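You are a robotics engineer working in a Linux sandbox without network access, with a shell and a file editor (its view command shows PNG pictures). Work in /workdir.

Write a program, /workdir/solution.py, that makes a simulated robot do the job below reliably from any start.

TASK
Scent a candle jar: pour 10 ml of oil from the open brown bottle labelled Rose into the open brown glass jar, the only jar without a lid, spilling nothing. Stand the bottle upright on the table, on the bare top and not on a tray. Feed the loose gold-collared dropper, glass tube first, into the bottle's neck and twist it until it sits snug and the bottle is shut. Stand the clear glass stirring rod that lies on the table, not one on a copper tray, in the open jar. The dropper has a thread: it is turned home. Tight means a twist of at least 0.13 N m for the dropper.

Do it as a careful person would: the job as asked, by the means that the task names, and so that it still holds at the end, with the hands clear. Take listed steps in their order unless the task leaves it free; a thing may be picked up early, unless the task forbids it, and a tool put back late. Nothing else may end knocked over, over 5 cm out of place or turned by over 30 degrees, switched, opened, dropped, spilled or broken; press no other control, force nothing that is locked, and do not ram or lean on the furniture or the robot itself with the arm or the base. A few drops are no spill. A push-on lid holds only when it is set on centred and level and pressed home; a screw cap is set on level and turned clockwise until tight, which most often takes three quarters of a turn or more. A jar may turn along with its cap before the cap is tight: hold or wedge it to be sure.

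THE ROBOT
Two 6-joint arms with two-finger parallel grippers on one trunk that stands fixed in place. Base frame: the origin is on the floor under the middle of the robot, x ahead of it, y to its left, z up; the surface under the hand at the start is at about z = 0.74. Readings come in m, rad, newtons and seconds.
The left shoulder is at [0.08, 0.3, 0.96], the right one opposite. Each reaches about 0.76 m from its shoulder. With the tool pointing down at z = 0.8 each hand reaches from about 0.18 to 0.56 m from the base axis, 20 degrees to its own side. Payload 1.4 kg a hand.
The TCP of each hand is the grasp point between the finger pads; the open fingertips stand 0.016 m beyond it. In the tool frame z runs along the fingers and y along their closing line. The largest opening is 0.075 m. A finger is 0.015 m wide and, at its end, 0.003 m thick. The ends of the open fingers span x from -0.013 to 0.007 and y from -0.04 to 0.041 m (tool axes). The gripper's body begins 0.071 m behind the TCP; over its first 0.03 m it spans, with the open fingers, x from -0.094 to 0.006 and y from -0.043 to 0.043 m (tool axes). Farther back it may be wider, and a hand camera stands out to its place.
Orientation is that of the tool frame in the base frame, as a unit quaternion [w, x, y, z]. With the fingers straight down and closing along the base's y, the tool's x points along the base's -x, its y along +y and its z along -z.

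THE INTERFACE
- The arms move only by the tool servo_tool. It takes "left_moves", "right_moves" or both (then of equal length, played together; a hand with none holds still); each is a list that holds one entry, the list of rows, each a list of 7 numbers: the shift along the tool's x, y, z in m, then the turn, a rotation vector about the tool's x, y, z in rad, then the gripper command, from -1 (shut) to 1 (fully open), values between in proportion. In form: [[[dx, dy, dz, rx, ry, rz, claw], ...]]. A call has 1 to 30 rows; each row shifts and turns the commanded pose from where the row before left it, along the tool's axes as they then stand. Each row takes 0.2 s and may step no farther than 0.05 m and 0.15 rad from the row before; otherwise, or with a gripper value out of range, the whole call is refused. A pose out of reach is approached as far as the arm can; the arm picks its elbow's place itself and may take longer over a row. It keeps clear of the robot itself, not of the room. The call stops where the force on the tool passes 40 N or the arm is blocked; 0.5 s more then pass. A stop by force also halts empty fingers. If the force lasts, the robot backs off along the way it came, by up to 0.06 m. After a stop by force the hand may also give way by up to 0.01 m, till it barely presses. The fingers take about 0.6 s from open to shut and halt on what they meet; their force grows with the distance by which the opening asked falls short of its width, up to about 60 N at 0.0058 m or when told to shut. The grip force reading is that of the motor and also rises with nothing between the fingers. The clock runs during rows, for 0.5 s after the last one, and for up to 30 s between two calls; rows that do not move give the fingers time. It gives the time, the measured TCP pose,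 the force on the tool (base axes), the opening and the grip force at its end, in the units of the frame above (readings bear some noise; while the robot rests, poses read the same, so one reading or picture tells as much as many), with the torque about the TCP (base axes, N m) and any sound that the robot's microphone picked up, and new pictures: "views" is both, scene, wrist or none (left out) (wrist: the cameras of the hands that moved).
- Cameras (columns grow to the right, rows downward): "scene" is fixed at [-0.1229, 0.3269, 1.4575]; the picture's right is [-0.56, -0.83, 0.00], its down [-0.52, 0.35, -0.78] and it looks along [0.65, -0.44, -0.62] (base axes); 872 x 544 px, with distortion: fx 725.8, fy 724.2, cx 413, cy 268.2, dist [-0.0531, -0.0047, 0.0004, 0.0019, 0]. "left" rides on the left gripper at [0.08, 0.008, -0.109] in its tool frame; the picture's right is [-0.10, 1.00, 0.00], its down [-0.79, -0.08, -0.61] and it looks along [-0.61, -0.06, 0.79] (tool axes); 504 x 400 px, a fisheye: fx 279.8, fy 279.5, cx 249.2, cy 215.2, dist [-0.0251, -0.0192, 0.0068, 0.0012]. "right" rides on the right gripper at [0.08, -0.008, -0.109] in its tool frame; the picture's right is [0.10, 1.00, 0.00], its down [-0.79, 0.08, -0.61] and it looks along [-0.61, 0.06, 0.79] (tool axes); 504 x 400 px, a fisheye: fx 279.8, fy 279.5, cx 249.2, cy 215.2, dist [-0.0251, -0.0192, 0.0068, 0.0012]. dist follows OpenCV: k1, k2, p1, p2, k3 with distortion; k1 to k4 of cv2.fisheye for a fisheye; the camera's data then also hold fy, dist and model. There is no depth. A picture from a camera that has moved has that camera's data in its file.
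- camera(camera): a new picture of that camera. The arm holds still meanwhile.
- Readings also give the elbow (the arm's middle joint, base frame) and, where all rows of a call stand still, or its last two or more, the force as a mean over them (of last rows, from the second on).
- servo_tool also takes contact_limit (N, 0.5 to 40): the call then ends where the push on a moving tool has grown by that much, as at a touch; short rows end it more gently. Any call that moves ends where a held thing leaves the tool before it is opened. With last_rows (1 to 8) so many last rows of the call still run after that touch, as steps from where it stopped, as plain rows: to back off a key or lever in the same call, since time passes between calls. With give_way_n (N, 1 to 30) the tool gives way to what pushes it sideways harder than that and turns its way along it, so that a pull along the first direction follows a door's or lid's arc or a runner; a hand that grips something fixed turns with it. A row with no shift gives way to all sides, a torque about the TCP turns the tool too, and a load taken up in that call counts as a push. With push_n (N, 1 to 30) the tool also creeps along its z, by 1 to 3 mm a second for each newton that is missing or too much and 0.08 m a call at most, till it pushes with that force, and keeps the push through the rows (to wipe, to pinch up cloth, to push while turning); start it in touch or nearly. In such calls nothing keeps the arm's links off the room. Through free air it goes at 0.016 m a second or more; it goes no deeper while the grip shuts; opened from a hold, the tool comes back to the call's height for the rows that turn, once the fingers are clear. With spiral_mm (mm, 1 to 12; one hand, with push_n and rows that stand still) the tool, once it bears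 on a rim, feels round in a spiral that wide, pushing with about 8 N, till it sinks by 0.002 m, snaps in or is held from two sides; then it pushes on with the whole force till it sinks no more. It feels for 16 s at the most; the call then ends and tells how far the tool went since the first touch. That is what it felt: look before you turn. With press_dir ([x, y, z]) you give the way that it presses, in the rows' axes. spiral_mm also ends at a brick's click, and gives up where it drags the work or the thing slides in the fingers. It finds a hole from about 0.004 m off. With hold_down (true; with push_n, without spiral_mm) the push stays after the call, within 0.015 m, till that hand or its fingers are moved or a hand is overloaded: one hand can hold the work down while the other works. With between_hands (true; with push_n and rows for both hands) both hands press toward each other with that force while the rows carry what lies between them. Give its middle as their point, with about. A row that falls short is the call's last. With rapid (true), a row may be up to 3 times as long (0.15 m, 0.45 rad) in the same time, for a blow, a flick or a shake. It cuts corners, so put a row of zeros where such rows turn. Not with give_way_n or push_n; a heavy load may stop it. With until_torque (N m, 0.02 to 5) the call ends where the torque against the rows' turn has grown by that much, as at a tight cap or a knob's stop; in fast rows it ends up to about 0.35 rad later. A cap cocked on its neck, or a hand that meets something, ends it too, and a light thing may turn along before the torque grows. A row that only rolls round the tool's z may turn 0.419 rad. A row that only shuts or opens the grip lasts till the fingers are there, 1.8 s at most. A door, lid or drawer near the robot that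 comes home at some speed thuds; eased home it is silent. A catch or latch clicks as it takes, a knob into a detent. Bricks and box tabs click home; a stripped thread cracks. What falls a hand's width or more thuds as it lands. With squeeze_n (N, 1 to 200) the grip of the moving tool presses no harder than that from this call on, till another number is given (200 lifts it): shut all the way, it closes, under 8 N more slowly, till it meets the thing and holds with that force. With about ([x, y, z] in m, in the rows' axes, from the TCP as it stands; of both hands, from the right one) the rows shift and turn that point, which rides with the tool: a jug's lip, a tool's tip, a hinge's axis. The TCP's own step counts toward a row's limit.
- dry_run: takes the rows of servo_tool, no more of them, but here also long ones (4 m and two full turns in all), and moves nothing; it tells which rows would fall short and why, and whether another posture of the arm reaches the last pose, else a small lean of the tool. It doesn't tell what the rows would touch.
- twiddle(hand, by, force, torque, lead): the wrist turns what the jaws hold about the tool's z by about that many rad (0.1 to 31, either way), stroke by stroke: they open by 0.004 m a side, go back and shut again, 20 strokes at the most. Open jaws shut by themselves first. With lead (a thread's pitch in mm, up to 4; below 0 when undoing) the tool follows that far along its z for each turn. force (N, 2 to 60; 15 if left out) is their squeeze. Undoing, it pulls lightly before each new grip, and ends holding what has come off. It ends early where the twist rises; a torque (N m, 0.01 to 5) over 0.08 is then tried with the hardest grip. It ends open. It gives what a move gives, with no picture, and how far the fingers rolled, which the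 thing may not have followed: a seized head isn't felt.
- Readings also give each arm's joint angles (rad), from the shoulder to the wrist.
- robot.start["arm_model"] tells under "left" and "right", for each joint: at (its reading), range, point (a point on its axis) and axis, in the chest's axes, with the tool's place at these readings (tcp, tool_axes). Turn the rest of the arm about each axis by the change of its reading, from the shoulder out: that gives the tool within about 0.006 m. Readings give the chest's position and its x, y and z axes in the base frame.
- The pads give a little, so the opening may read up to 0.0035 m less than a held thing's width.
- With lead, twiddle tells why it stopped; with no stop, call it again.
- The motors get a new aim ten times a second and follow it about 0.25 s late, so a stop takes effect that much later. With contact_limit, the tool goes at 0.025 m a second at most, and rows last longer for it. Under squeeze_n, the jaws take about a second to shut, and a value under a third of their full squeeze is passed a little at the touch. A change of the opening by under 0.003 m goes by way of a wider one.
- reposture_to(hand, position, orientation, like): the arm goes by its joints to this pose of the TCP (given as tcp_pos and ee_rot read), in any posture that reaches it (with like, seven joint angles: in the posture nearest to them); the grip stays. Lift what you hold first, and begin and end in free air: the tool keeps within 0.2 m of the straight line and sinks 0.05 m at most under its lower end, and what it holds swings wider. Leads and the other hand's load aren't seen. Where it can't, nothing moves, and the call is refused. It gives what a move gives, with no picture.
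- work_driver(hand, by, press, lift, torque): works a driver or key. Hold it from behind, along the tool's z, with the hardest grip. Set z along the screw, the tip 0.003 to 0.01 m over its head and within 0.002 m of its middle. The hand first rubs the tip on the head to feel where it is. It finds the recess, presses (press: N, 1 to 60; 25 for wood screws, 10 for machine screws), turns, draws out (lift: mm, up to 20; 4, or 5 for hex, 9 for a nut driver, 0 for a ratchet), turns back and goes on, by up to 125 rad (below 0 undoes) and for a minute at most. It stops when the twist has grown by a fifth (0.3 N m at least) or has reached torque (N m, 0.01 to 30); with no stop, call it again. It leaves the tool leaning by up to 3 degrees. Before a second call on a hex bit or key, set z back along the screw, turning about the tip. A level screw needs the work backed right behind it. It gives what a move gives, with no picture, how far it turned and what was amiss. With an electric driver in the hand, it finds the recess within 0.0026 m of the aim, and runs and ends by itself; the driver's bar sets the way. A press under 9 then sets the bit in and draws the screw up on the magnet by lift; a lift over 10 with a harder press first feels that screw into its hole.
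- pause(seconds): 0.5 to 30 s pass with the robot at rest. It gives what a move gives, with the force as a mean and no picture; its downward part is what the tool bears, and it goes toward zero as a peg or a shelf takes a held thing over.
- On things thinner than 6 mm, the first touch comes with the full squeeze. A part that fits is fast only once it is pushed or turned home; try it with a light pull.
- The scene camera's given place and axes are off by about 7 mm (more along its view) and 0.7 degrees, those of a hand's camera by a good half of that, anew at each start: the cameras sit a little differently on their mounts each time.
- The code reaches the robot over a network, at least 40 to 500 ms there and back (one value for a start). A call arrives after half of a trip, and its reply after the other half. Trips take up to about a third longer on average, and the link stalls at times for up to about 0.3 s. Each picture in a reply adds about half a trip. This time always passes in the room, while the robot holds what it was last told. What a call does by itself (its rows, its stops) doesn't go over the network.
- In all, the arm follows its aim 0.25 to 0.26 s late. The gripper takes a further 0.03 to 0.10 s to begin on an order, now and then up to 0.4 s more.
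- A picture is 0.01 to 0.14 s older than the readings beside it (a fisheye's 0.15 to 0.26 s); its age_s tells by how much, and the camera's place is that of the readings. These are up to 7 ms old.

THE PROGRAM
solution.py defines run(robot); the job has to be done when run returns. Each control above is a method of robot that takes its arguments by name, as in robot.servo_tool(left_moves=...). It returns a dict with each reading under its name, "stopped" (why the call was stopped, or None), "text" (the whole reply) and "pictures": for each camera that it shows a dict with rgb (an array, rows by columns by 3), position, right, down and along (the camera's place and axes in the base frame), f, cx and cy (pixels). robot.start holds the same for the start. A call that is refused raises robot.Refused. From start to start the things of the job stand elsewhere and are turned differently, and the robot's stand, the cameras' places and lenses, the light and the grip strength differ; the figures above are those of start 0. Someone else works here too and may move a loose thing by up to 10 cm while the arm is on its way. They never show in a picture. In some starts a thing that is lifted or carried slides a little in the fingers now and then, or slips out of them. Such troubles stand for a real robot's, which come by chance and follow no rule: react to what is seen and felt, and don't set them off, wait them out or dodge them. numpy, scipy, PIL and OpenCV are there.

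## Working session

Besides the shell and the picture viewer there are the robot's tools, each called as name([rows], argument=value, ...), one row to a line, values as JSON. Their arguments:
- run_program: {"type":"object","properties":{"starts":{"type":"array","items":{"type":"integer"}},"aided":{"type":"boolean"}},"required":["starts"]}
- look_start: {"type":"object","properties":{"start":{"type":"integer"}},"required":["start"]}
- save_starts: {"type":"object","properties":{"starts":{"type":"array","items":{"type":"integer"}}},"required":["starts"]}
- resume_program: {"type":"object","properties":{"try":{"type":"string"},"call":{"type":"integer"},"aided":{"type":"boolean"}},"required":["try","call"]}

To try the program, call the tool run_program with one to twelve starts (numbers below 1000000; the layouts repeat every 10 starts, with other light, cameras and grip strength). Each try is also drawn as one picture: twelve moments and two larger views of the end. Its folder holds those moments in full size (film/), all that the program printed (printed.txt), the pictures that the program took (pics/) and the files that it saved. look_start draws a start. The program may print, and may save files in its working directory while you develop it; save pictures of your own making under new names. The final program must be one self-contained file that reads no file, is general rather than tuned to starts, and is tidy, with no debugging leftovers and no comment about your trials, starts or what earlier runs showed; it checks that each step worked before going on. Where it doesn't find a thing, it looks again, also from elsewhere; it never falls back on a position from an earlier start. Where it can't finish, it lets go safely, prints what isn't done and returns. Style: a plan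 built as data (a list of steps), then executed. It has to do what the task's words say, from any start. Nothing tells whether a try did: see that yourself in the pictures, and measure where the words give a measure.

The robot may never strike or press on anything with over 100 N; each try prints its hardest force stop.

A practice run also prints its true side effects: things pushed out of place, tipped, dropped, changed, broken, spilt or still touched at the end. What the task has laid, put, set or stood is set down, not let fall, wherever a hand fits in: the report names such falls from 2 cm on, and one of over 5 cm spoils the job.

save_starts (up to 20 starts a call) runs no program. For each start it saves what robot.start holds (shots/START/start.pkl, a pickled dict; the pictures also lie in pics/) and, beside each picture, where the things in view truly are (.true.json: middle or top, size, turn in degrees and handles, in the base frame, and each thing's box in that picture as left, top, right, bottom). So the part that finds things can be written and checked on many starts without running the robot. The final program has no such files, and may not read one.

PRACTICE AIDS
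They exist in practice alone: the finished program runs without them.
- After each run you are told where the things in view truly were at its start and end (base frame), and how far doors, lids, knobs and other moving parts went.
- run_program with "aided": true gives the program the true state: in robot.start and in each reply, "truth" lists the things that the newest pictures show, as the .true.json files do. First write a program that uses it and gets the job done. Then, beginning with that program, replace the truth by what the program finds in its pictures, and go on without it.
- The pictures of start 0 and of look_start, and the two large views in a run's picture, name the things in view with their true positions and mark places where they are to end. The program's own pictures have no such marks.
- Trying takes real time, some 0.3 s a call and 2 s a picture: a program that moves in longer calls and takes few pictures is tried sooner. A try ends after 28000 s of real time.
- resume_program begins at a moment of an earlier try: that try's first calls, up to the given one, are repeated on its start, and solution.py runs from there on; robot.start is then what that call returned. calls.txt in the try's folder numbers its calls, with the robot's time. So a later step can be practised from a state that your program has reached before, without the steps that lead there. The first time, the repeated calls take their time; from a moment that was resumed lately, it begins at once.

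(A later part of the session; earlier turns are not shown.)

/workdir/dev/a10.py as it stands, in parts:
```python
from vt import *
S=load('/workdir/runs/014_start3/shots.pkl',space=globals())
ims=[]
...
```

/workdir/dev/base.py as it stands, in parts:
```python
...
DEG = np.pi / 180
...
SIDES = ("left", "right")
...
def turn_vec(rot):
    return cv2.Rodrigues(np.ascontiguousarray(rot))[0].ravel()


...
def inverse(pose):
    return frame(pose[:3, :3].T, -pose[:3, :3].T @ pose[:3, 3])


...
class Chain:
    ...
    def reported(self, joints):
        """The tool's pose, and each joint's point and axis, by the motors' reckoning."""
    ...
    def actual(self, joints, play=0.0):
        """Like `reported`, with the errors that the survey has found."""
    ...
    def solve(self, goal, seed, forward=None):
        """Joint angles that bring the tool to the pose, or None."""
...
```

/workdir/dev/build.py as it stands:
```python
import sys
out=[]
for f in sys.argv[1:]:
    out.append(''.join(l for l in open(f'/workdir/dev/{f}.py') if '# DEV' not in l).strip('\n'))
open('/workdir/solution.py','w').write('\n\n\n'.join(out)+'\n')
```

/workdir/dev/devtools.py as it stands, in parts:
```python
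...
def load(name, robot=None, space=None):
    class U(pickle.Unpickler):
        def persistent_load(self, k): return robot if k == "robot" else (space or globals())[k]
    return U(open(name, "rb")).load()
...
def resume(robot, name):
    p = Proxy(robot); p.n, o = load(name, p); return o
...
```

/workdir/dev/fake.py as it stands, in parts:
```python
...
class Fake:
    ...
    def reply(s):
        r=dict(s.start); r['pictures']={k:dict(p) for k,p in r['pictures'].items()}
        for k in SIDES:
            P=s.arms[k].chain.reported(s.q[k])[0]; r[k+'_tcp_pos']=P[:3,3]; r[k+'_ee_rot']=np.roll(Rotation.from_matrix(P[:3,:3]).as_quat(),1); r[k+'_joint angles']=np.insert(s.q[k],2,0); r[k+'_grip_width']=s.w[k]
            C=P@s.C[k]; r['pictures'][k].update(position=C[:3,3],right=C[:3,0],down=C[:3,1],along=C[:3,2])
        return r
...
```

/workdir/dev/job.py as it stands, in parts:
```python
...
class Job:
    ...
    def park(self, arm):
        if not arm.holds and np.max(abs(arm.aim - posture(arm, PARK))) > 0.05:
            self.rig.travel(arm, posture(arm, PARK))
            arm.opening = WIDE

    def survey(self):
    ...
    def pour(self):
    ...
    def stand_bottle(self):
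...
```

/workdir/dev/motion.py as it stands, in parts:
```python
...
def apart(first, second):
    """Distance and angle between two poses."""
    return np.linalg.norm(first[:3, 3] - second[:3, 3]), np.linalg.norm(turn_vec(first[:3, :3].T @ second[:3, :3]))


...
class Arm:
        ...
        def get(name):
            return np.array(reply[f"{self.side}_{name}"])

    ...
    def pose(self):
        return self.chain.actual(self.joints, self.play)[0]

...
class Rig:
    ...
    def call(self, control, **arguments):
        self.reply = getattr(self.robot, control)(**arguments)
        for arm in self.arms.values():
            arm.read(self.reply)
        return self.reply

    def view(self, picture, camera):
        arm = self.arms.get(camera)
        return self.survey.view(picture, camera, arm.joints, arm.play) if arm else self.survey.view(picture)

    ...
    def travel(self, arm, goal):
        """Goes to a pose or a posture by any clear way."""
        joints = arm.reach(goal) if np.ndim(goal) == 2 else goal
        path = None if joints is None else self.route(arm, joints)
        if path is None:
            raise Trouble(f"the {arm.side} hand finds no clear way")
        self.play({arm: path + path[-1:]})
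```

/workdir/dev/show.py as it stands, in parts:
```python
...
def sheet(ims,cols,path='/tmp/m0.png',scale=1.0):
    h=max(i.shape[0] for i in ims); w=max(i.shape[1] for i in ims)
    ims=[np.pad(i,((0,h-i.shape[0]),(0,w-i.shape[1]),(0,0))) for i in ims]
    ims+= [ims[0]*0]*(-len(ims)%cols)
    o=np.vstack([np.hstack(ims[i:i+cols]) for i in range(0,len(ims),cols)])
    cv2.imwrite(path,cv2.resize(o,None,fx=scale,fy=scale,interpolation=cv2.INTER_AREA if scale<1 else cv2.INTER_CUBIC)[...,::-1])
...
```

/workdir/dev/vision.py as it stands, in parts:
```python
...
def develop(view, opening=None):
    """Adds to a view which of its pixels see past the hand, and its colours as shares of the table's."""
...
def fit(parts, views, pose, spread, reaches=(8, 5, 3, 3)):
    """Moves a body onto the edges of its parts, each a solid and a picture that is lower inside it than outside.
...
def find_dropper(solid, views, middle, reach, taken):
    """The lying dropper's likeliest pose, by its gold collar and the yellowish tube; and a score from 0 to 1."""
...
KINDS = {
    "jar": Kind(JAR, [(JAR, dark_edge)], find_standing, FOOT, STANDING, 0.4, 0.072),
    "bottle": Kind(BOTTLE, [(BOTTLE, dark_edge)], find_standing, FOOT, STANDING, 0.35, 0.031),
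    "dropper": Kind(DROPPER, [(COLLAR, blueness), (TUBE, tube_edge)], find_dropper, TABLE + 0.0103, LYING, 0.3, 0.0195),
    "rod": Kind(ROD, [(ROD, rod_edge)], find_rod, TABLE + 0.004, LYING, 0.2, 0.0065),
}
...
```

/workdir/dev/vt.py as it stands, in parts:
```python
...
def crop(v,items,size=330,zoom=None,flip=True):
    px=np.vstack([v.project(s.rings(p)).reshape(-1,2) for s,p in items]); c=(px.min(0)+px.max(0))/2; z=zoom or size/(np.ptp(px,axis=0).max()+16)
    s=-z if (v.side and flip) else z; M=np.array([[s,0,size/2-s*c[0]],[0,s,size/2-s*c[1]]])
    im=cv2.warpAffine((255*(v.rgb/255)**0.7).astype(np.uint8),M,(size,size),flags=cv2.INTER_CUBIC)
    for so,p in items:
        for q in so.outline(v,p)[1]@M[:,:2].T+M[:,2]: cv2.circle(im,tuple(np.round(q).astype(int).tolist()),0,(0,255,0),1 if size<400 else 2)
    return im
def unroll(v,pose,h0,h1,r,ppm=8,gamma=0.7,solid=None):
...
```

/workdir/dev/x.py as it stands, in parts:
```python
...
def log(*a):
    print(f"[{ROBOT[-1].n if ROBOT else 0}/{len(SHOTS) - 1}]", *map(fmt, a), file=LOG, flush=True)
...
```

View /workdir/runs/019_start0/film.png

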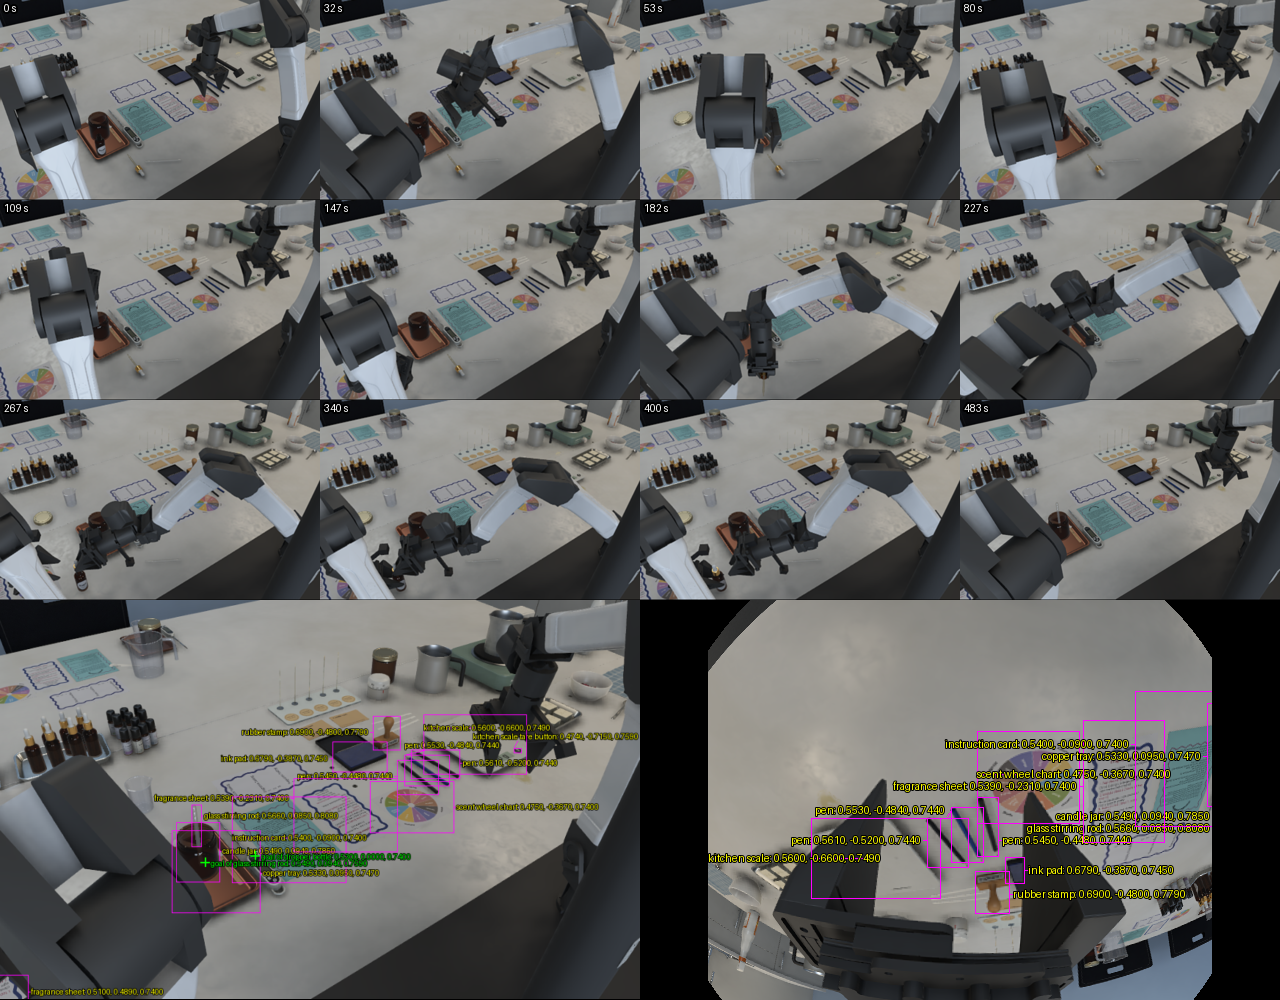

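```bash
cd /workdir/dev; sed -n '/CHECKPOINT pour/,/Traceb/p' ../runs/019_start2/log.txt | cut -c1-250; cat > sv.py <<'E'
"""sv.py RUN:k[:name] ...  -> crops of shots with outlines"""
from vt import *
C={}; ims=[]
size=int(os.environ.get('S',330))
for a in sys.argv[1:]:
    r,ks,*nm=a.split(':'); r=glob.glob(f'/workdir/runs/{r.replace("_","_start")}')[0]
    if r not in C: C[r]=load(r+'/shots.pkl',space=globals())
    for k in ks.split(','):
        tag,v,t,e=C[r][int(k)]; develop(v,e['width'])
        if not nm: ims.append(lab(v.rgb[::-1,::-1],k)); continue
        n=nm[0].rstrip('!'); p=e['poses'][n]
        for h in e['hold'].values():
            if h[0]==n: p=h[2]@h[1]
        if nm[0][-1]=='!': v.free[:]=False
        ims.append(lab(crop(v,[(KINDS[n].solid,p)],size),k))
sheet(ims,int(os.environ.get('C',min(len(ims),5))))
E
OMP_NUM_THREADS=1 python3 sv.py 019_2:13,14,15,16:dropper 019_0:37,38,39,40,45,46:rod\!
```

```text
[77/17] CHECKPOINT pour
[77/17] choose stand the bottle on bare table 0.896 ([0.33 0.26 0.74] -1.02)
[79/18] regard bottle 1 [-0.327 -0.061  0.6  ] [ 0.498  0.068 -0.623]
[89/19] confirm bottle [ 0.2   -0.461  0.159] 0.95
[89/19] CHECKPOINT stand_bottle
[94/21] locate dropper [0.382 0.158 0.75 ] [-1.    -0.017  0.015] 0.4257 0.4903
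[94/21] choose grasp the dropper 1 (<<run_path>.Arm object at 0x7f6643010e10> -1 -0.5236)
[96/22] confirm dropper [-0.196 -1.171 -0.019] 0.1938
Traceback (most recent call last):
```

View /tmp/m0.png

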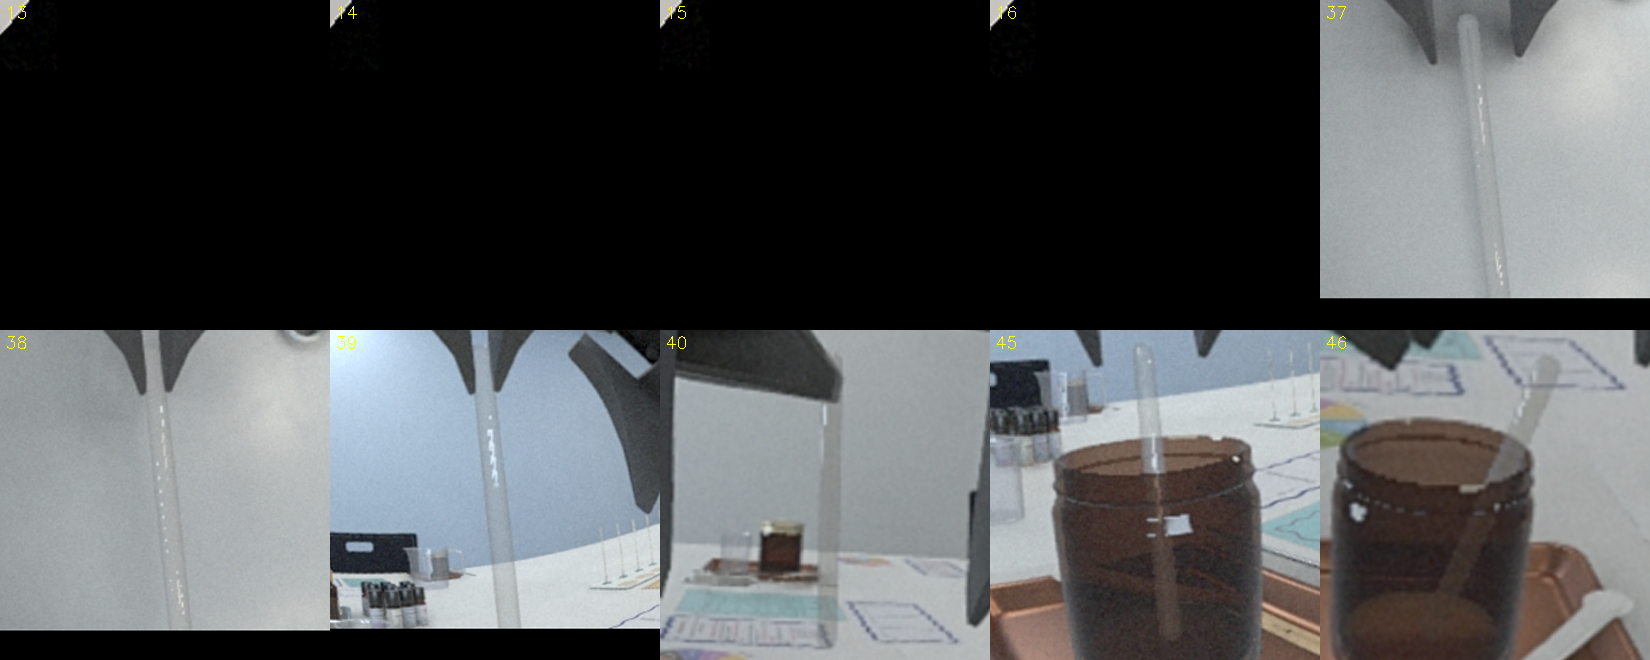

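```bash
cd /workdir/dev; sed -n '1,/CHECKPOINT pour/p' ../runs/019_start2/log.txt | cut -c1-250; OMP_NUM_THREADS=1 C=4 S=400 python3 sv.py 019_2:0,1,20,22 019_2:0:bottle 019_2:20,21,22:dropper
```

```text
[20/-1] locate jar [0.601 0.206 0.742] [-0.  0.  1.] 0.7554 0.7443
[20/-1] locate bottle [0.517 0.239 0.743] [-0. -0.  1.] 0.4982 0.7178
[20/-1] locate dropper [0.385 0.167 0.75 ] [-1.    -0.011 -0.01 ] 0.811 0.9083
[20/-1] locate rod [ 0.38  -0.024  0.744] [ 0.334  0.943 -0.003] 0.481 0.97
[20/-1] CHECKPOINT survey
[24/1] locate jar [0.6   0.206 0.742] [-0. -0.  1.] 0.7298 0.7031
[24/1] locate bottle [0.533 0.241 0.743] [-0.  0.  1.] 0.4777 0.2438
[34/6] locate bottle [0.54  0.246 0.742] [-0.  0.  1.] 0.5236 0.4332
[38/8] locate jar [0.601 0.206 0.741] [0. 0. 1.] 0.7013 0.7802
[38/8] locate bottle [0.518 0.239 0.741] [-0.     0.001  1.   ] 0.5433 0.6936
[38/8] choose grasp the bottle 0.8829 -1.396
[40/9] confirm bottle [ 0.091 -0.123  0.502] 0.7823
[45/10] confirm bottle [-0.11   0.125  0.035] 0.8421
[46/10] picked bottle 0.0315 [35.8 -0.1 23. ]
[48/11] regard bottle 0.928 [0.228 0.871 0.646] [ 0.582 -1.061 -0.809]
[48/11] CHECKPOINT take_bottle
[48/11] choose tip the bottle over the jar 1 (-0.6965 -0.8727)
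[54/12] regard bottle 0.9516 [ 0.581  0.072 -0.772] [-0.25  -0.007  0.349]
[55/13] confirm jar [ 0.791 -1.233  0.183] 0.774
[60/13] tilt 91.62 91.97
[65/14] regard bottle 0.944 [ 0.794 -0.326 -1.25 ] [-0.005  0.303 -0.   ]
[66/15] confirm jar [-0.384  0.857 -0.118] 0.8273
[71/15] tilt 93.21 93.3
[76/16] regard bottle 0.9274 [-0.858 -0.341  1.303] [ 1.7  0.4 -2.3]
[77/17] confirm jar [ 0.074  0.328 -0.046] 0.8085
[77/17] CHECKPOINT pour
```

View /tmp/m0.png

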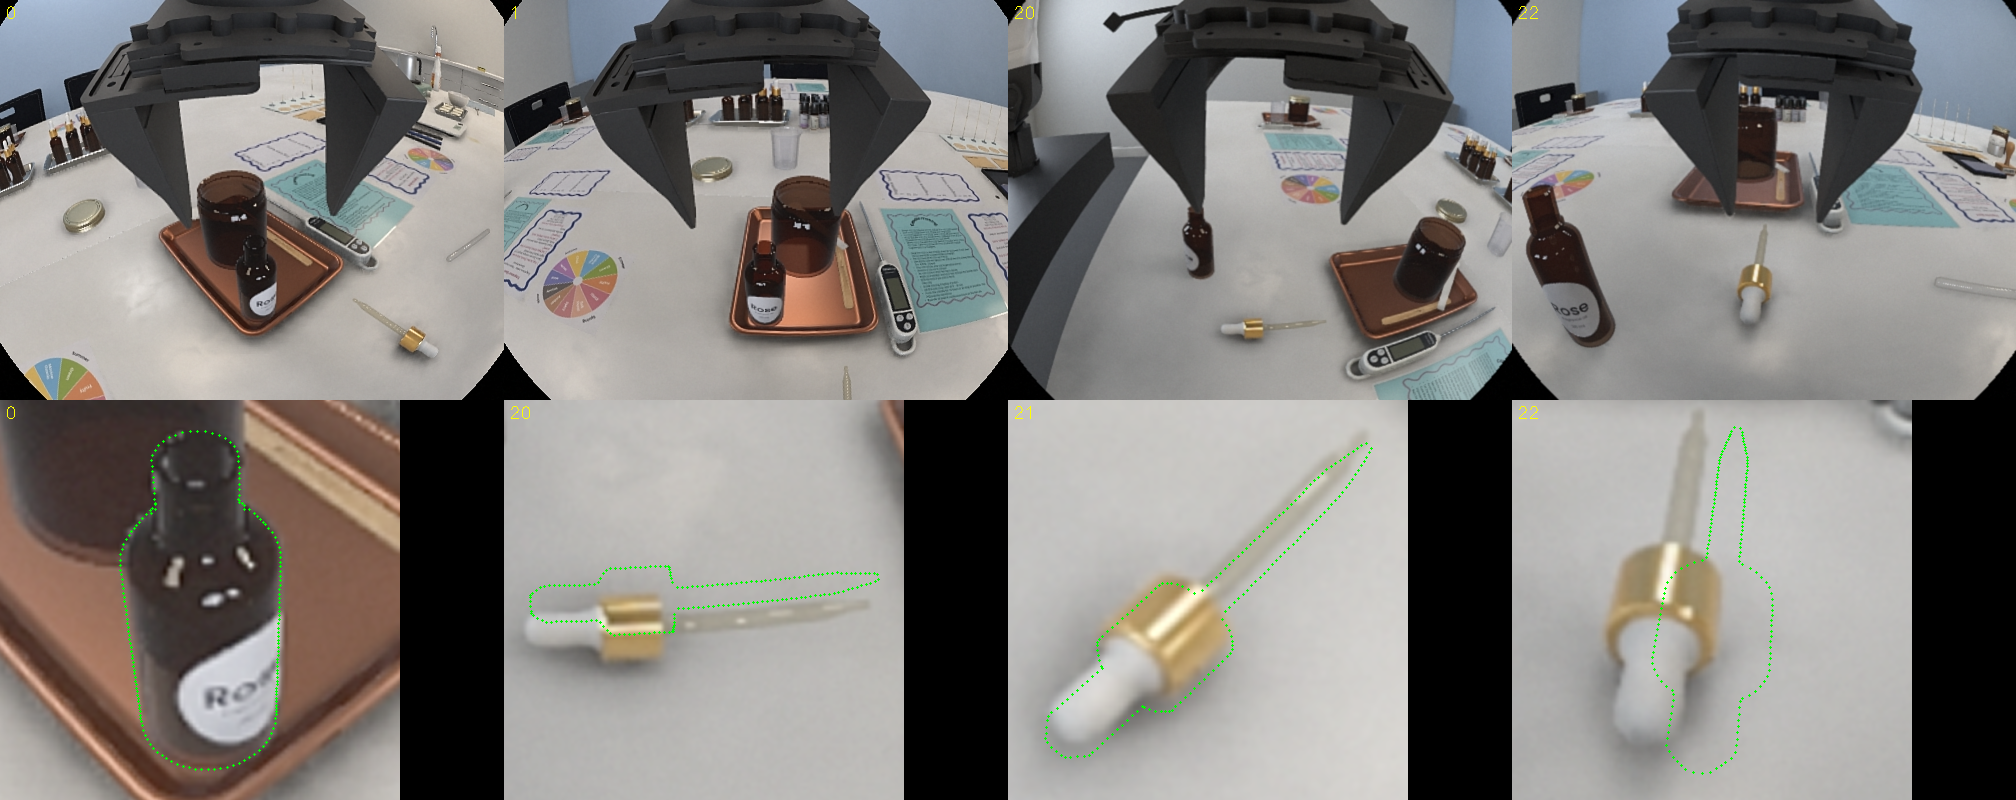

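```bash
cd /workdir/dev; cat > a12.py <<'E'
from vt import *
M=load('/workdir/runs/019_start2/moves.pkl',space=globals())
for m in M[88:97]:
    a=m['right']; print(a[8],a[7],'aim',a[0],'lag',np.round((a[1]-a[0])/DEG,2), a[9][:3,3])
import re
for run in ('019_start2','019_start0'):
  M=load(f'/workdir/runs/{run}/moves.pkl',space=globals()); calls=[l.split() for l in open(f'/workdir/runs/{run}/calls.txt')]
  print([ (M[i]['left'][8], round(max(np.abs(M[i][s][1]-M[i-1][s][1]).max() for s in SIDES)/DEG,2)) for i in range(1,len(M)) if calls[i][-1]=='camera'])
E
OMP_NUM_THREADS=1 python3 a12.py | sed 's/np.float64//g'
```

```text
[(10, (33.99)), (14, (59.39)), (17, (33.43)), (23, (46.94)), (27, (37.8)), (31, (22.38)), (35, (42.08)), (39, (90.5)), (42, (0.89)), (44, (1.86)), (47, (4.42)), (50, (59.7)), (52, (0.48)), (56, (80.24)), (58, (0.18)), (60, (0.19)), (67, (81.84)), (70, (0.19)), (78, (62.87)), (80, (7.45)), (91, (90.67)), (93, (45.83))]
[(10, (33.96)), (14, (58.87)), (17, (33.34)), (23, (47.3)), (27, (9.1)), (29, (0.33)), (32, (0.55)), (35, (18.65)), (37, (0.99)), (44, (0.22)), (47, (81.54)), (55, (0.3)), (56, (0.36)), (68, (1.66)), (69, (0.23)), (82, (0.74)), (83, (0.34)), (86, (0.1)), (97, (0.1)), (101, (46.73)), (105, (7.01)), (107, (0.57)), (114, (90.78)), (117, (0.27)), (135, (0.19)), (137, (0.07)), (141, (0.61)), (146, (3.03)), (149, (0.59)), (157, (0.7)), (158, (114.96)), (163, (0.09)), (164, (0.31)), (169, (10.93)), (171, (0.05)), (176, (0.38)), (177, (0.56)), (208, (0.01))]
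```

```bash
cd /workdir/dev; cat > a12.py <<'E'
from vt import *
M=load('/workdir/runs/019_start2/moves.pkl',space=globals())
for m in M[-6:]:
    a=m['right']; print(a[8],a[7],'aim',a[0],'lag',np.round((a[1]-a[0])/DEG,2), a[9][:3,3])
for run in ('019_start2','019_start0'):
  S=load(f'/workdir/runs/{run}/shots.pkl',space=globals())
  print([ '%d:%.1f/%.2f'%(k,*(np.array(apart(s[1].tool,s[3]['hold'][s[1].side][2]))*[1000,1/DEG])) for k,s in enumerate(S)])
J=load('/workdir/runs/019_start2/survey.ck',space=globals())[1]
for v in J.rig.survey.views:
    if v.side=='right': print(v.joints, np.round(v.own/DEG,2))
print([(p[0],p[1],len(p[2])) for p in J.rig.survey.pairs], [v.side for v in J.rig.survey.views])
print(J.right.chain.errors[:6]/DEG,J.left.chain.errors[:6]/DEG)
J=load('/workdir/runs/018_start2/survey.ck',space=globals())[1]
print(J.right.chain.errors[:6]/DEG,J.left.chain.errors[:6]/DEG)
E
OMP_NUM_THREADS=1 python3 a12.py | sed 's/np.float64//g'; grep "locate dropper" ../runs/018_start2/log.txt; grep -h age ../runs/019_start2/pics/09*json | grep -o '"age_s": [0-9.]*'
```

```text
87 170.3 aim [-0.4625  0.0104  1.9991  0.9576  1.5663 -0.0256] lag [ 0.13  0.21 -0.31  0.07  0.17  0.29] [ 0.315  -0.4237  0.9328]
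88 172.3 aim [-0.4625  0.0104  1.9991  0.9576  1.5663 -0.0256] lag [ 0.13  0.21 -0.31  0.07  0.17  0.29] [ 0.315  -0.4237  0.9328]
90 178.3 aim [-0.4625  0.0104  1.9991  0.9576  1.5663 -0.0256] lag [ 0.13  0.21 -0.31  0.07  0.17  0.29] [ 0.315  -0.4237  0.9328]
91 183.9 aim [ 0.876   1.1184  0.4225  1.334   1.3565 -0.4536] lag [-0.25 -1.04 -0.65  0.21  0.21  0.18] [0.3845 0.1343 0.9143]
93 186.7 aim [0.9541 1.0618 0.534  1.2621 1.6713 0.3546] lag [-0.36  0.17 -0.73  0.61 -0.23 -0.29] [0.3625 0.1457 0.9026]
95 189.3 aim [0.9896 1.1679 0.7163 1.0344 1.9705 0.9441] lag [-0.22 -0.05 -1.68  1.34 -0.29 -0.25] [0.3822 0.1579 0.8155]
['0:0.3/0.10', '1:0.8/0.10', '2:0.7/0.11', '3:0.7/0.12', '4:0.1/0.07', '5:0.1/0.09', '6:0.4/0.12', '7:0.8/0.17', '8:0.1/0.12', '9:0.6/0.17', '10:0.7/0.14', '11:0.9/0.10', '12:0.7/0.10', '13:0.7/0.10', '14:0.4/0.03', '15:0.3/0.03', '16:0.3/0.19', '17:0.2/0.19', '18:0.3/0.08', '19:0.6/0.14', '20:1.3/0.15', '21:0.2/0.18', '22:0.5/0.03']
['0:0.8/0.19', '1:0.8/0.10', '2:0.8/0.08', '3:0.6/0.08', '4:0.6/0.06', '5:1.1/0.09', '6:1.1/0.08', '7:0.7/0.11', '8:0.7/0.11', '9:1.0/0.16', '10:1.0/0.16', '11:1.0/0.06', '12:0.8/0.10', '13:0.7/0.10', '14:0.6/0.05', '15:0.3/0.11', '16:0.4/0.05', '17:0.5/0.17', '18:0.6/0.08', '19:0.3/0.14', '20:0.8/0.14', '21:0.7/0.16', '22:0.7/0.12', '23:1.0/0.10', '24:0.4/0.05', '25:1.3/0.17', '26:0.4/0.05', '27:1.1/0.15', '28:0.4/0.06', '29:1.1/0.07', '30:0.3/0.06', '31:1.2/0.10', '32:1.2/0.07', '33:1.2/0.07', '34:0.6/0.05', '35:0.8/0.15', '36:1.2/0.14', '37:1.0/0.18', '38:0.9/0.15', '39:1.4/0.10', '40:1.0/0.14', '41:1.0/0.17', '42:1.1/0.08', '43:0.9/0.12', '44:1.0/0.06', '45:1.2/0.07', '46:0.9/0.13']
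[-0.0039  0.469   1.6248  1.0577  1.5648 -0.0058] [-0.01  0.02 -0.   -0.03  0.03  0.06]
[-0.0561  0.5018  1.4201  1.0483  1.5645 -0.0542] [ 0.03  0.06  0.02 -0.1  -0.01  0.04]
[-0.1295  0.6224  1.2232  1.0857  1.7219  0.6302] [-0.02  0.03  0.01 -0.03 -0.   -0.03]
[-0.0712  0.1558  2.0656  0.2298  1.5908  0.0189] [-0.   -0.02  0.01 -0.03  0.01 -0.01]
[-0.027   0.6896  1.1057  1.2205  1.4474 -0.7962] [-0.01  0.    0.01 -0.01 -0.04 -0.04]
[ 0.1156  0.7019  1.046   1.3829  1.3998 -1.5286] [-0.   -0.05 -0.01  0.06 -0.02 -0.06]
[ 0.1611  0.3937  1.6151  0.7776  1.0099 -0.9524] [-0.06 -0.06 -0.08  0.    0.09  0.04]
[ 0.6665  0.6978  1.1758  0.6736  1.5481 -0.0275] [ 0.03  0.02  0.    0.03 -0.04 -0.09]
[0.7836 0.4997 1.4973 0.7956 1.8015 0.5665] [ 0.02 -0.    0.02  0.06 -0.03  0.04]
[0.5794 0.338  1.7832 0.9363 1.5995 0.2326] [ 0.03 -0.01  0.01  0.04  0.01  0.05]
[(1, np.int64(0), 60), (2, np.int64(0), 51), (3, np.int64(0), 116), (4, np.int64(0), 88), (3, np.int64(1), 66), (4, np.int64(2), 44), (5, np.int64(3), 88), (5, np.int64(0), 82), (6, np.int64(4), 59), (5, np.int64(1), 50), (6, np.int64(0), 37), (6, np.int64(2), 18), (8, np.int64(4), 89), (7, np.int64(3), 85), (7, np.int64(0), 79), (7, np.int64(5), 75), (7, np.int64(1), 59), (8, np.int64(6), 59), (8, np.int64(0), 59), (8, np.int64(2), 29), (10, np.int64(4), 90), (10, np.int64(6), 70), (10, np.int64(8), 69), (10, np.int64(0), 51), (9, np.int64(3), 26), (9, np.int64(0), 23), (9, np.int64(5), 22), (9, np.int64(7), 17), (12, np.int64(4), 102), (12, np.int64(10), 102), (12, np.int64(0), 85), (12, np.int64(8), 84), (14, np.int64(12), 84), (14, np.int64(4), 60), (14, np.int64(0), 57), (14, np.int64(10), 51), (13, np.int64(0), 35), (13, np.int64(3), 29), (14, np.int64(13), 23), (13, np.int64(12), 17), (15, np.int64(14), 56), (15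, np.int64(13), 35), (15, np.int64(12), 35), (15, np.int64(0), 31), (15, np.int64(3), 20), (15, np.int64(6), 20), (16, np.int64(0), 74), (16, np.int64(4), 72), (16, np.int64(14), 61), (16, np.int64(12), 60), (16, np.int64(13), 31), (16, np.int64(3), 20), (17, np.int64(4), 67), (17, np.int64(12), 64), (17, np.int64(0), 63), (17, np.int64(16), 60), (17, np.int64(13), 21), (18, np.int64(12), 106), (18, np.int64(14), 96), (18, np.int64(0), 96), (18, np.int64(13), 39), (18, np.int64(3), 21), (18, np.int64(11), 16), (19, np.int64(18), 79), (19, np.int64(16), 75), (19, np.int64(0), 72), (19, np.int64(14), 60), (19, np.int64(13), 29), (19, np.int64(3), 21), (20, np.int64(0), 42), (20, np.int64(16), 28), (20, np.int64(3), 27), (20, np.int64(17), 27), (20, np.int64(19), 24), (20, np.int64(13), 20)] [None, 'left', 'right', 'left', 'right', 'left', 'right', 'left', 'right', 'left', 'right', 'left', 'right', 'left', 'right', 'right', 'right', 'right', 'left', 'left', 'left']
[ 1.8739 -0.2189 -0.268  -4.2593  1.575  -0.1138] [-1.0664  0.3651  0.2748  0.3159  0.709  -0.281 ]
[ 1.8728 -0.1208 -0.3579 -4.2391  1.5511 -0.1649] [-1.0797  0.4582  0.3888  0.2414  0.7505 -0.2589]
[20/-1] locate dropper [0.385 0.167 0.75 ] [-1.    -0.023  0.004] 0.812 0.9162
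[91/21] locate dropper [0.377 0.15  0.75 ] [-0.999 -0.028  0.026] 0.5732 0.4188
"age_s": 0.21
"age_s": 0.187
"age_s": 0.208
```

```bash
cd /workdir/dev; cat > e9.py <<'E'
def main(robot):
    J = resume(robot, "/workdir/runs/019_start2/stand_bottle.ck"); rig, L, R = J.rig, J.left, J.right
    J.park(L); d = J.poses["dropper"]; K = KINDS["dropper"]
    for q in ([0.876, 1.1184, 0.4225, 1.334, 1.3565, -0.4536], [0.9541, 1.0618, 0.534, 1.2621, 1.6713, 0.3546], [0.876, 1.1184, 0.4225, 1.334, 1.3565, -0.4536]):
        rig.travel(R, np.array(q)); log(rig.reply["time_s"], 1000 * np.array(rig.reply["right_tcp_pos"]), rig.reply["right_joint angles"])
        for k in range(5):
            r = rig.robot.camera(camera="right"); v = develop(rig.view(r["pictures"]["right"], "right"), R.width)
            p, s = find_dropper(K.solid, [v], d[:3, 3], 0.05, []); p, a = fit(K.parts, [v], p, K.spread)
            log("   cam", r.get("time_s"), 1000 * v.given[:3, 3], 1000 * (p - d)[:3, 3], a, 1000 * (v.tool - R.pose())[:3, 3], r.get("right_tcp_pos"), (v.joints - R.joints) / DEG)
            if k > 1: rig.call("pause", seconds=0.5); log(rig.reply["time_s"], 1000 * np.array(rig.reply["right_tcp_pos"]), rig.reply["right_joint angles"], rig.reply["chest position"], rig.reply["chest axes"])
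E
python3 build.py base survey motion vision job devtools x e9
```

```text
(no output)
```

resume_program(try="019_start2", call=89)

```text
start 2: the program ran to its end; ended at 202 s after 28 calls; force stops 0; side effects: none; picture: runs/020_start2/film.png
truly, at the start (base frame, m): dropper bottle middle [0.515, 0.23, 0.787], turned -90.0 degrees; candle jar middle [0.598, 0.195, 0.785], turned -50.0 degrees; white table top [0.58, 0.1, 0.74], turned -90.0 degrees; glass stirring rod middle [0.372, -0.031, 0.744], turned -111.0 degrees; dropper middle [0.404, 0.16, 0.751], turned -90.0 degrees; scent wheel chart middle [0.525, -0.267, 0.74], its own corners [[0.463, -0.203, 0.74], [0.461, -0.329, 0.741], [0.587, -0.331, 0.74], [0.589, -0.205, 0.74]], 100% lying open; pen middle [0.595, -0.348, 0.744], turned -4.0 degrees; scent wheel chart middle [0.518, 0.458, 0.74], its own corners [[0.581, 0.521, 0.74], [0.455, 0.521, 0.74], [0.455, 0.395, 0.74], [0.581, 0.395, 0.74]], 100% lying open; unit button middle [0.497, 0.106, 0.758], slid to -0.0 (shut 0.0, open 0.001); power button middle [0.487, 0.101, 0.758], slid to -0.0 (shut 0.0, open 0.001); copper tray middle [0.583, 0.195, 0.747], turned -89.0 degrees; pen middle [0.603, -0.384, 0.744], turned 1.0 degrees; hold button middle [0.497, 0.096, 0.758], slid to -0.0 (shut 0.0, open 0.001); probe thermometer middle [0.582, 0.104, 0.749], turned 2.0 degrees; wooden wick holder middle [0.579, 0.151, 0.743], turned 1.0 degrees; pen middle [0.611, -0.42, 0.744], turned 6.0 degrees
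truly, at the end (base frame, m): dropper bottle middle [0.327, 0.252, 0.785], turned -60.0 degrees; candle jar middle [0.598, 0.195, 0.785], turned -50.0 degrees; white table top [0.58, 0.1, 0.74], turned -90.0 degrees; glass stirring rod middle [0.372, -0.031, 0.744], turned -111.0 degrees; dropper middle [0.404, 0.16, 0.751], turned -90.0 degrees; power button middle [0.487, 0.101, 0.758], slid to -0.0 (shut 0.0, open 0.001); unit button middle [0.497, 0.106, 0.758], slid to -0.0 (shut 0.0, open 0.001); hold button middle [0.497, 0.096, 0.758], slid to -0.0 (shut 0.0, open 0.001); probe thermometer middle [0.582, 0.104, 0.749], turned 2.0 degrees; wooden wick holder middle [0.579, 0.151, 0.743], turned 1.0 degrees; copper tray middle [0.583, 0.195, 0.747], turned -89.0 degrees; scent wheel chart middle [0.518, 0.458, 0.74], its own corners [[0.581, 0.521, 0.74], [0.455, 0.521, 0.74], [0.455, 0.395, 0.74], [0.581, 0.395, 0.74]], 100% lying open; instruction card middle [0.59, 0.01, 0.74], turned -91.0 degrees; round-headed scent strip middle [0.644, 0.178, 0.751], turned 43.0 degrees; round-headed scent strip middle [0.645, 0.175, 0.75], turned 41.0 degrees; round-headed scent strip middle [0.645, 0.179, 0.75], turned 46.0 degrees
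truly, parts that move: unit button slides from 0 (shut) to 1 (open) mm: -0 at the start, -0 to -0 on the way, -0 at the end; power button slides from 0 (shut) to 1 (open) mm: -0 at the start, -0 to -0 on the way, -0 at the end; hold button slides from 0 (shut) to 1 (open) mm: -0 at the start, -0 to -0 on the way, -0 at the end; kitchen scale tare button slides from 0 (shut) to 2 (open) mm: -0 at the start, -0 to -0 on the way, -0 at the end
```

```bash
cd /workdir; cat runs/020_start2/log.txt | cut -c1-300
```

```text
[91/-1] 183.8 [386.6 113.3 907.2] (0.871 1.114 0 0.405 1.344 1.356 -0.454)
[92/-1]    cam None [376.5   1.  981.3] [-2.4 -7.5 -0.5] 0.8896 [ 0.847 -0.662 -0.353] None [-0.042 -0.201  0.477 -0.278  0.208 -0.096]
[93/-1]    cam None [376.3   0.6 980.2] [ 3.2  2.6 -0.4] 0.9295 [ 0.3 -1.5 -2.3] None [-0.051  0.232  0.     0.205  0.213 -0.115]
[94/-1]    cam None [376.3   0.6 980.2] [ 3.1  2.9 -0.4] 0.9615 [ 0.3 -1.5 -2.3] None [-0.052  0.238 -0.012  0.212  0.211 -0.113]
[95/-1] 185.6 [385.7 112.  904.8] (0.871 1.114 0 0.414 1.344 1.356 -0.454) (0 0.0001 0.96) ((1 0 0) (0 1 0) (0 0 1))
[96/-1]    cam None [376.3   0.5 980.1] [ 2.5  2.3 -0.4] 0.9551 [ 1.133 -0.338  0.079] None [-0.087  0.237 -0.483  0.201  0.062 -0.148]
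[97/-1] 186.9 [385.6 112.  904.8] (0.871 1.114 0 0.415 1.344 1.356 -0.454) (0 0.0001 0.96) ((1 0 0) (0 1 0) (0 0 1))
[98/-1]    cam None [376.3   0.5 980.1] [ 2.5  2.3 -0.4] 0.9545 [ 1.212 -0.361  0.038] None [-0.094  0.345 -0.691  0.317  0.061 -0.159]
[99/-1] 188.3 [385.6 112.  904.7] (0.871 1.114 0 0.415 1.344 1.356 -0.454) (0 0.0001 0.96) ((1 0 0) (0 1 0) (0 0 1))
[100/-1] 190.8 [366.8 125.4 900.1] (0.948 1.082 0 0.494 1.288 1.663 0.347)
[101/-1]    cam None [282.4  59.2 981.3] [ 9.5 10.8  0. ] 0.8861 [0.67  0.483 0.978] None [ 0.004  0.567 -1.323  0.673  0.104 -0.046]
[102/-1]    cam None [282.4  59.2 981.4] [ 0.806  0.266 -0.358] 0.8831 [0.683 0.531 1.147] None [ 0.01   0.538 -1.301  0.651  0.115 -0.062]
[103/-1]    cam None [282.4  59.2 981.4] [ 0.756  0.267 -0.303] 0.8831 [0.689 0.537 1.16 ] None [ 0.011  0.528 -1.284  0.639  0.117 -0.063]
[104/-1] 192.6 [366.9 126.1 901.3] (0.948 1.08 0 0.49 1.288 1.665 0.347) (0 0.0001 0.96) ((1 0 0) (0 1 0) (0 0 1))
[105/-1]    cam None [282.3  59.2 981.4] [ 1.386  0.832 -0.281] 0.8766 [ 0.546 -0.144 -0.06 ] None [-0.012  0.308 -0.594  0.329  0.15   0.025]
[106/-1] 193.9 [366.9 126.2 901.3] (0.948 1.08 0 0.49 1.288 1.665 0.347) (0 0.0001 0.96) ((1 0 0) (0 1 0) (0 0 1))
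[107/-1]    cam None [282.3  59.2 981.4] [ 1.335  0.805 -0.267] 0.8766 [ 0.55  -0.237 -0.052] None [-0.018  0.242 -0.467  0.266  0.147  0.018]
[108/-1] 195.2 [366.9 126.2 901.3] (0.948 1.08 0 0.49 1.288 1.665 0.347) (0 0.0001 0.96) ((1 0 0) (0 1 0) (0 0 1))
[109/-1] 197.8 [382.3 114.  898. ] (0.878 1.126 0 0.417 1.342 1.36 -0.449)
[110/-1]    cam None [373.8   3.3 974.6] [ 2.8  4.1 -0.3] 0.9359 [ 1.114 -0.289  0.164] None [-0.049 -0.006 -0.015 -0.078  0.169 -0.155]
[111/-1]    cam None [373.8   3.3 974.6] [ 2.8  4.1 -0.3] 0.9423 [ 1.113 -0.292  0.159] None [-0.049 -0.001 -0.025 -0.071  0.171 -0.155]
[112/-1]    cam None [373.8   3.3 974.6] [ 2.8  4.1 -0.3] 0.9487 [ 1.113 -0.292  0.159] None [-0.049 -0.001 -0.025 -0.071  0.171 -0.155]
[113/-1] 199.7 [382.3 114.  897.9] (0.878 1.126 0 0.417 1.342 1.36 -0.449) (0 0.0001 0.96) ((1 0 0) (0 1 0) (0 0 1))
[114/-1]    cam None [373.8   3.3 974.6] [ 2.7  4.  -0.3] 0.9423 [ 1.118 -0.297  0.254] None [-0.05   0.038 -0.124 -0.01   0.169 -0.149]
[115/-1] 201 [382.4 113.9 897.9] (0.878 1.126 0 0.417 1.342 1.36 -0.449) (0 0.0001 0.96) ((1 0 0) (0 1 0) (0 0 1))
[116/-1]    cam None [373.9   3.2 974.6] [ 2.7  3.9 -0.3] 0.9487 [ 1.124 -0.298  0.252] None [-0.051  0.045 -0.139 -0.002  0.168 -0.145]
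[117/-1] 202.4 [382.4 113.9 897.9] (0.878 1.126 0 0.417 1.342 1.36 -0.449) (0 0.0001 0.96) ((1 0 0) (0 1 0) (0 0 1))
```

```bash
cd /workdir/dev; cat > a12.py <<'E'
from vt import *
for run in ('019_start0',):
  S=load(f'/workdir/runs/{run}/shots.pkl',space=globals()); J=load(f'/workdir/runs/{run}/pour.ck',space=globals())[1]
  for k,s in list(enumerate(S))[::2]:
    v=s[1]; c=J.rig.arms[v.side].chain; q=c.solve(s[3]['hold'][v.side][2],v.joints,lambda j:c.actual(j,v.play))
    d=inverse(c.reported(q)[0])@v.given@inverse(J.rig.survey.given_mounts[v.side])
    print(k,v.side,np.round(1000*d[:3,3],1),np.round(turn_vec(d[:3,:3])/DEG,2), 'world',np.round(1000*v.tool[:3,:3]@d[:3,3],1))
E
OMP_NUM_THREADS=1 python3 a12.py | sed 's/np.float64//g'; cat ../runs/019_start2/pics/092*json; python3 -c "
import pickle; s=pickle.load(open('/workdir/shots/2/start.pkl','rb')); print(s['right_ee_rot'],s['right_tcp_pos'],{k:v for k,v in s['pictures']['right'].items() if k!='rgb'})"
```

```text
0 left [0.1 0.7 0.4] [-0.13  0.   -0.13] world [ 0.5  0.4 -0.4]
2 left [-0.1  0.5  0.6] [0.   0.06 0.04] world [ 0.7 -0.2 -0.3]
4 left [0.  0.2 0.6] [-0.06 -0.01 -0.01] world [ 0.4 -0.3 -0.4]
6 left [-0.   0.3  1.1] [-0.06  0.02 -0.06] world [ 0.7 -0.5 -0.6]
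8 left [-0.1  0.4  0.5] [-0.06 -0.05 -0.07] world [ 0.6 -0.2 -0.3]
10 left [-0.1  0.7  0.6] [-0.11  0.02 -0.12] world [ 1.  -0.  -0.2]
12 left [-0.   0.4  0.7] [-0.04  0.09 -0.02] world [ 0.7 -0.4 -0.4]
14 right [ 0.2  0.3 -0.4] [ 0.01 -0.02  0.05] world [-0.5  0.1  0.3]
16 right [ 0.4 -0.1  0.1] [-0.02 -0.02 -0.04] world [-0.4 -0.1 -0.2]
18 right [-0.2  0.6 -0.2] [ 0.04  0.02 -0.06] world [-0.6  0.1  0.2]
20 right [-0.5 -0.1  0.6] [-0.09 -0.06 -0.09] world [ 0.2 -0.3 -0.7]
22 right [-0.7 -0.2  0.2] [-0.1   0.04 -0.03] world [ 0.4 -0.4 -0.4]
24 left [-0.   0.1  0.5] [ 0.04  0.02 -0.02] world [ 0.3 -0.2 -0.3]
26 left [-0.1  0.1  0.4] [ 0.04  0.01 -0.03] world [ 0.3 -0.2 -0.2]
28 left [-0.   0.   0.4] [ 0.03  0.01 -0.04] world [ 0.2 -0.2 -0.3]
30 left [-0.1  0.1  0.3] [ 0.03 -0.   -0.05] world [ 0.2 -0.2 -0.1]
32 right [ 0.1  0.9 -0.8] [ 0.02 -0.06 -0.03] world [-1.1 -0.3  0.1]
34 right [-0.   0.6 -0. ] [ 0.01 -0.02 -0.04] world [-0.5  0.2  0. ]
36 left [ 0.7 -1.  -0.1] [ 0.06 -0.09 -0.08] world [ 0.5 -1.1  0.3]
38 left [ 0.7 -0.5  0.3] [ 0.02 -0.07 -0.13] world [ 0.1 -0.9 -0.2]
40 right [ 0.3  0.9 -0.4] [ 0.1  -0.03 -0.08] world [-1.  -0.3  0. ]
42 right [ 0.4  1.  -0.3] [ 0.07 -0.02 -0.03] world [-1.  -0.3 -0.1]
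44 left [-0.3 -0.1  1. ] [-0.02 -0.03 -0.05] world [ 0.9 -0.5 -0.2]
46 right [ 0.3  0.6 -0.5] [ 0.09  0.02 -0.09] world [-0.7 -0.5  0.2]
[-0.005, -0.001, 1.0, 0.003] [0.3951, -0.3005, 0.8853] {'position': array([ 0.3165, -0.3089,  0.9943]), 'right': array([-0.0989,  0.9951,  0.009 ]), 'down': array([0.7924, 0.0732, 0.6056]), 'along': array([ 0.602 ,  0.0669, -0.7957]), 'f': 279.8, 'cx': 249.2, 'cy': 215.2, 'fy': 279.5, 'dist': array([-0.0251, -0.0192,  0.0068,  0.0012]), 'model': 'fisheye', 'age_s': 0.174}cat: '../runs/019_start2/pics/092*json': No such file or directory
```

```bash
cd /workdir/dev; cat > lv.py <<'E'
from vt import *
ims=[]
for r in sys.argv[1:]:
    S=load(f'/workdir/runs/{r.replace("_","_start")}/shots.pkl',space=globals())
    for k,(tag,v,t,e) in enumerate(S):
        if tag=='level': ims.append(lab(unroll(v,e['b'],-0.004,0.062,0.019,ppm=5.5,gamma=0.5),f'{r}:{k}'))
sheet(ims,9)
E
OMP_NUM_THREADS=1 python3 lv.py 019_0 019_2 018_5 013_3 018_0 018_2
```

```text
(no output)
```

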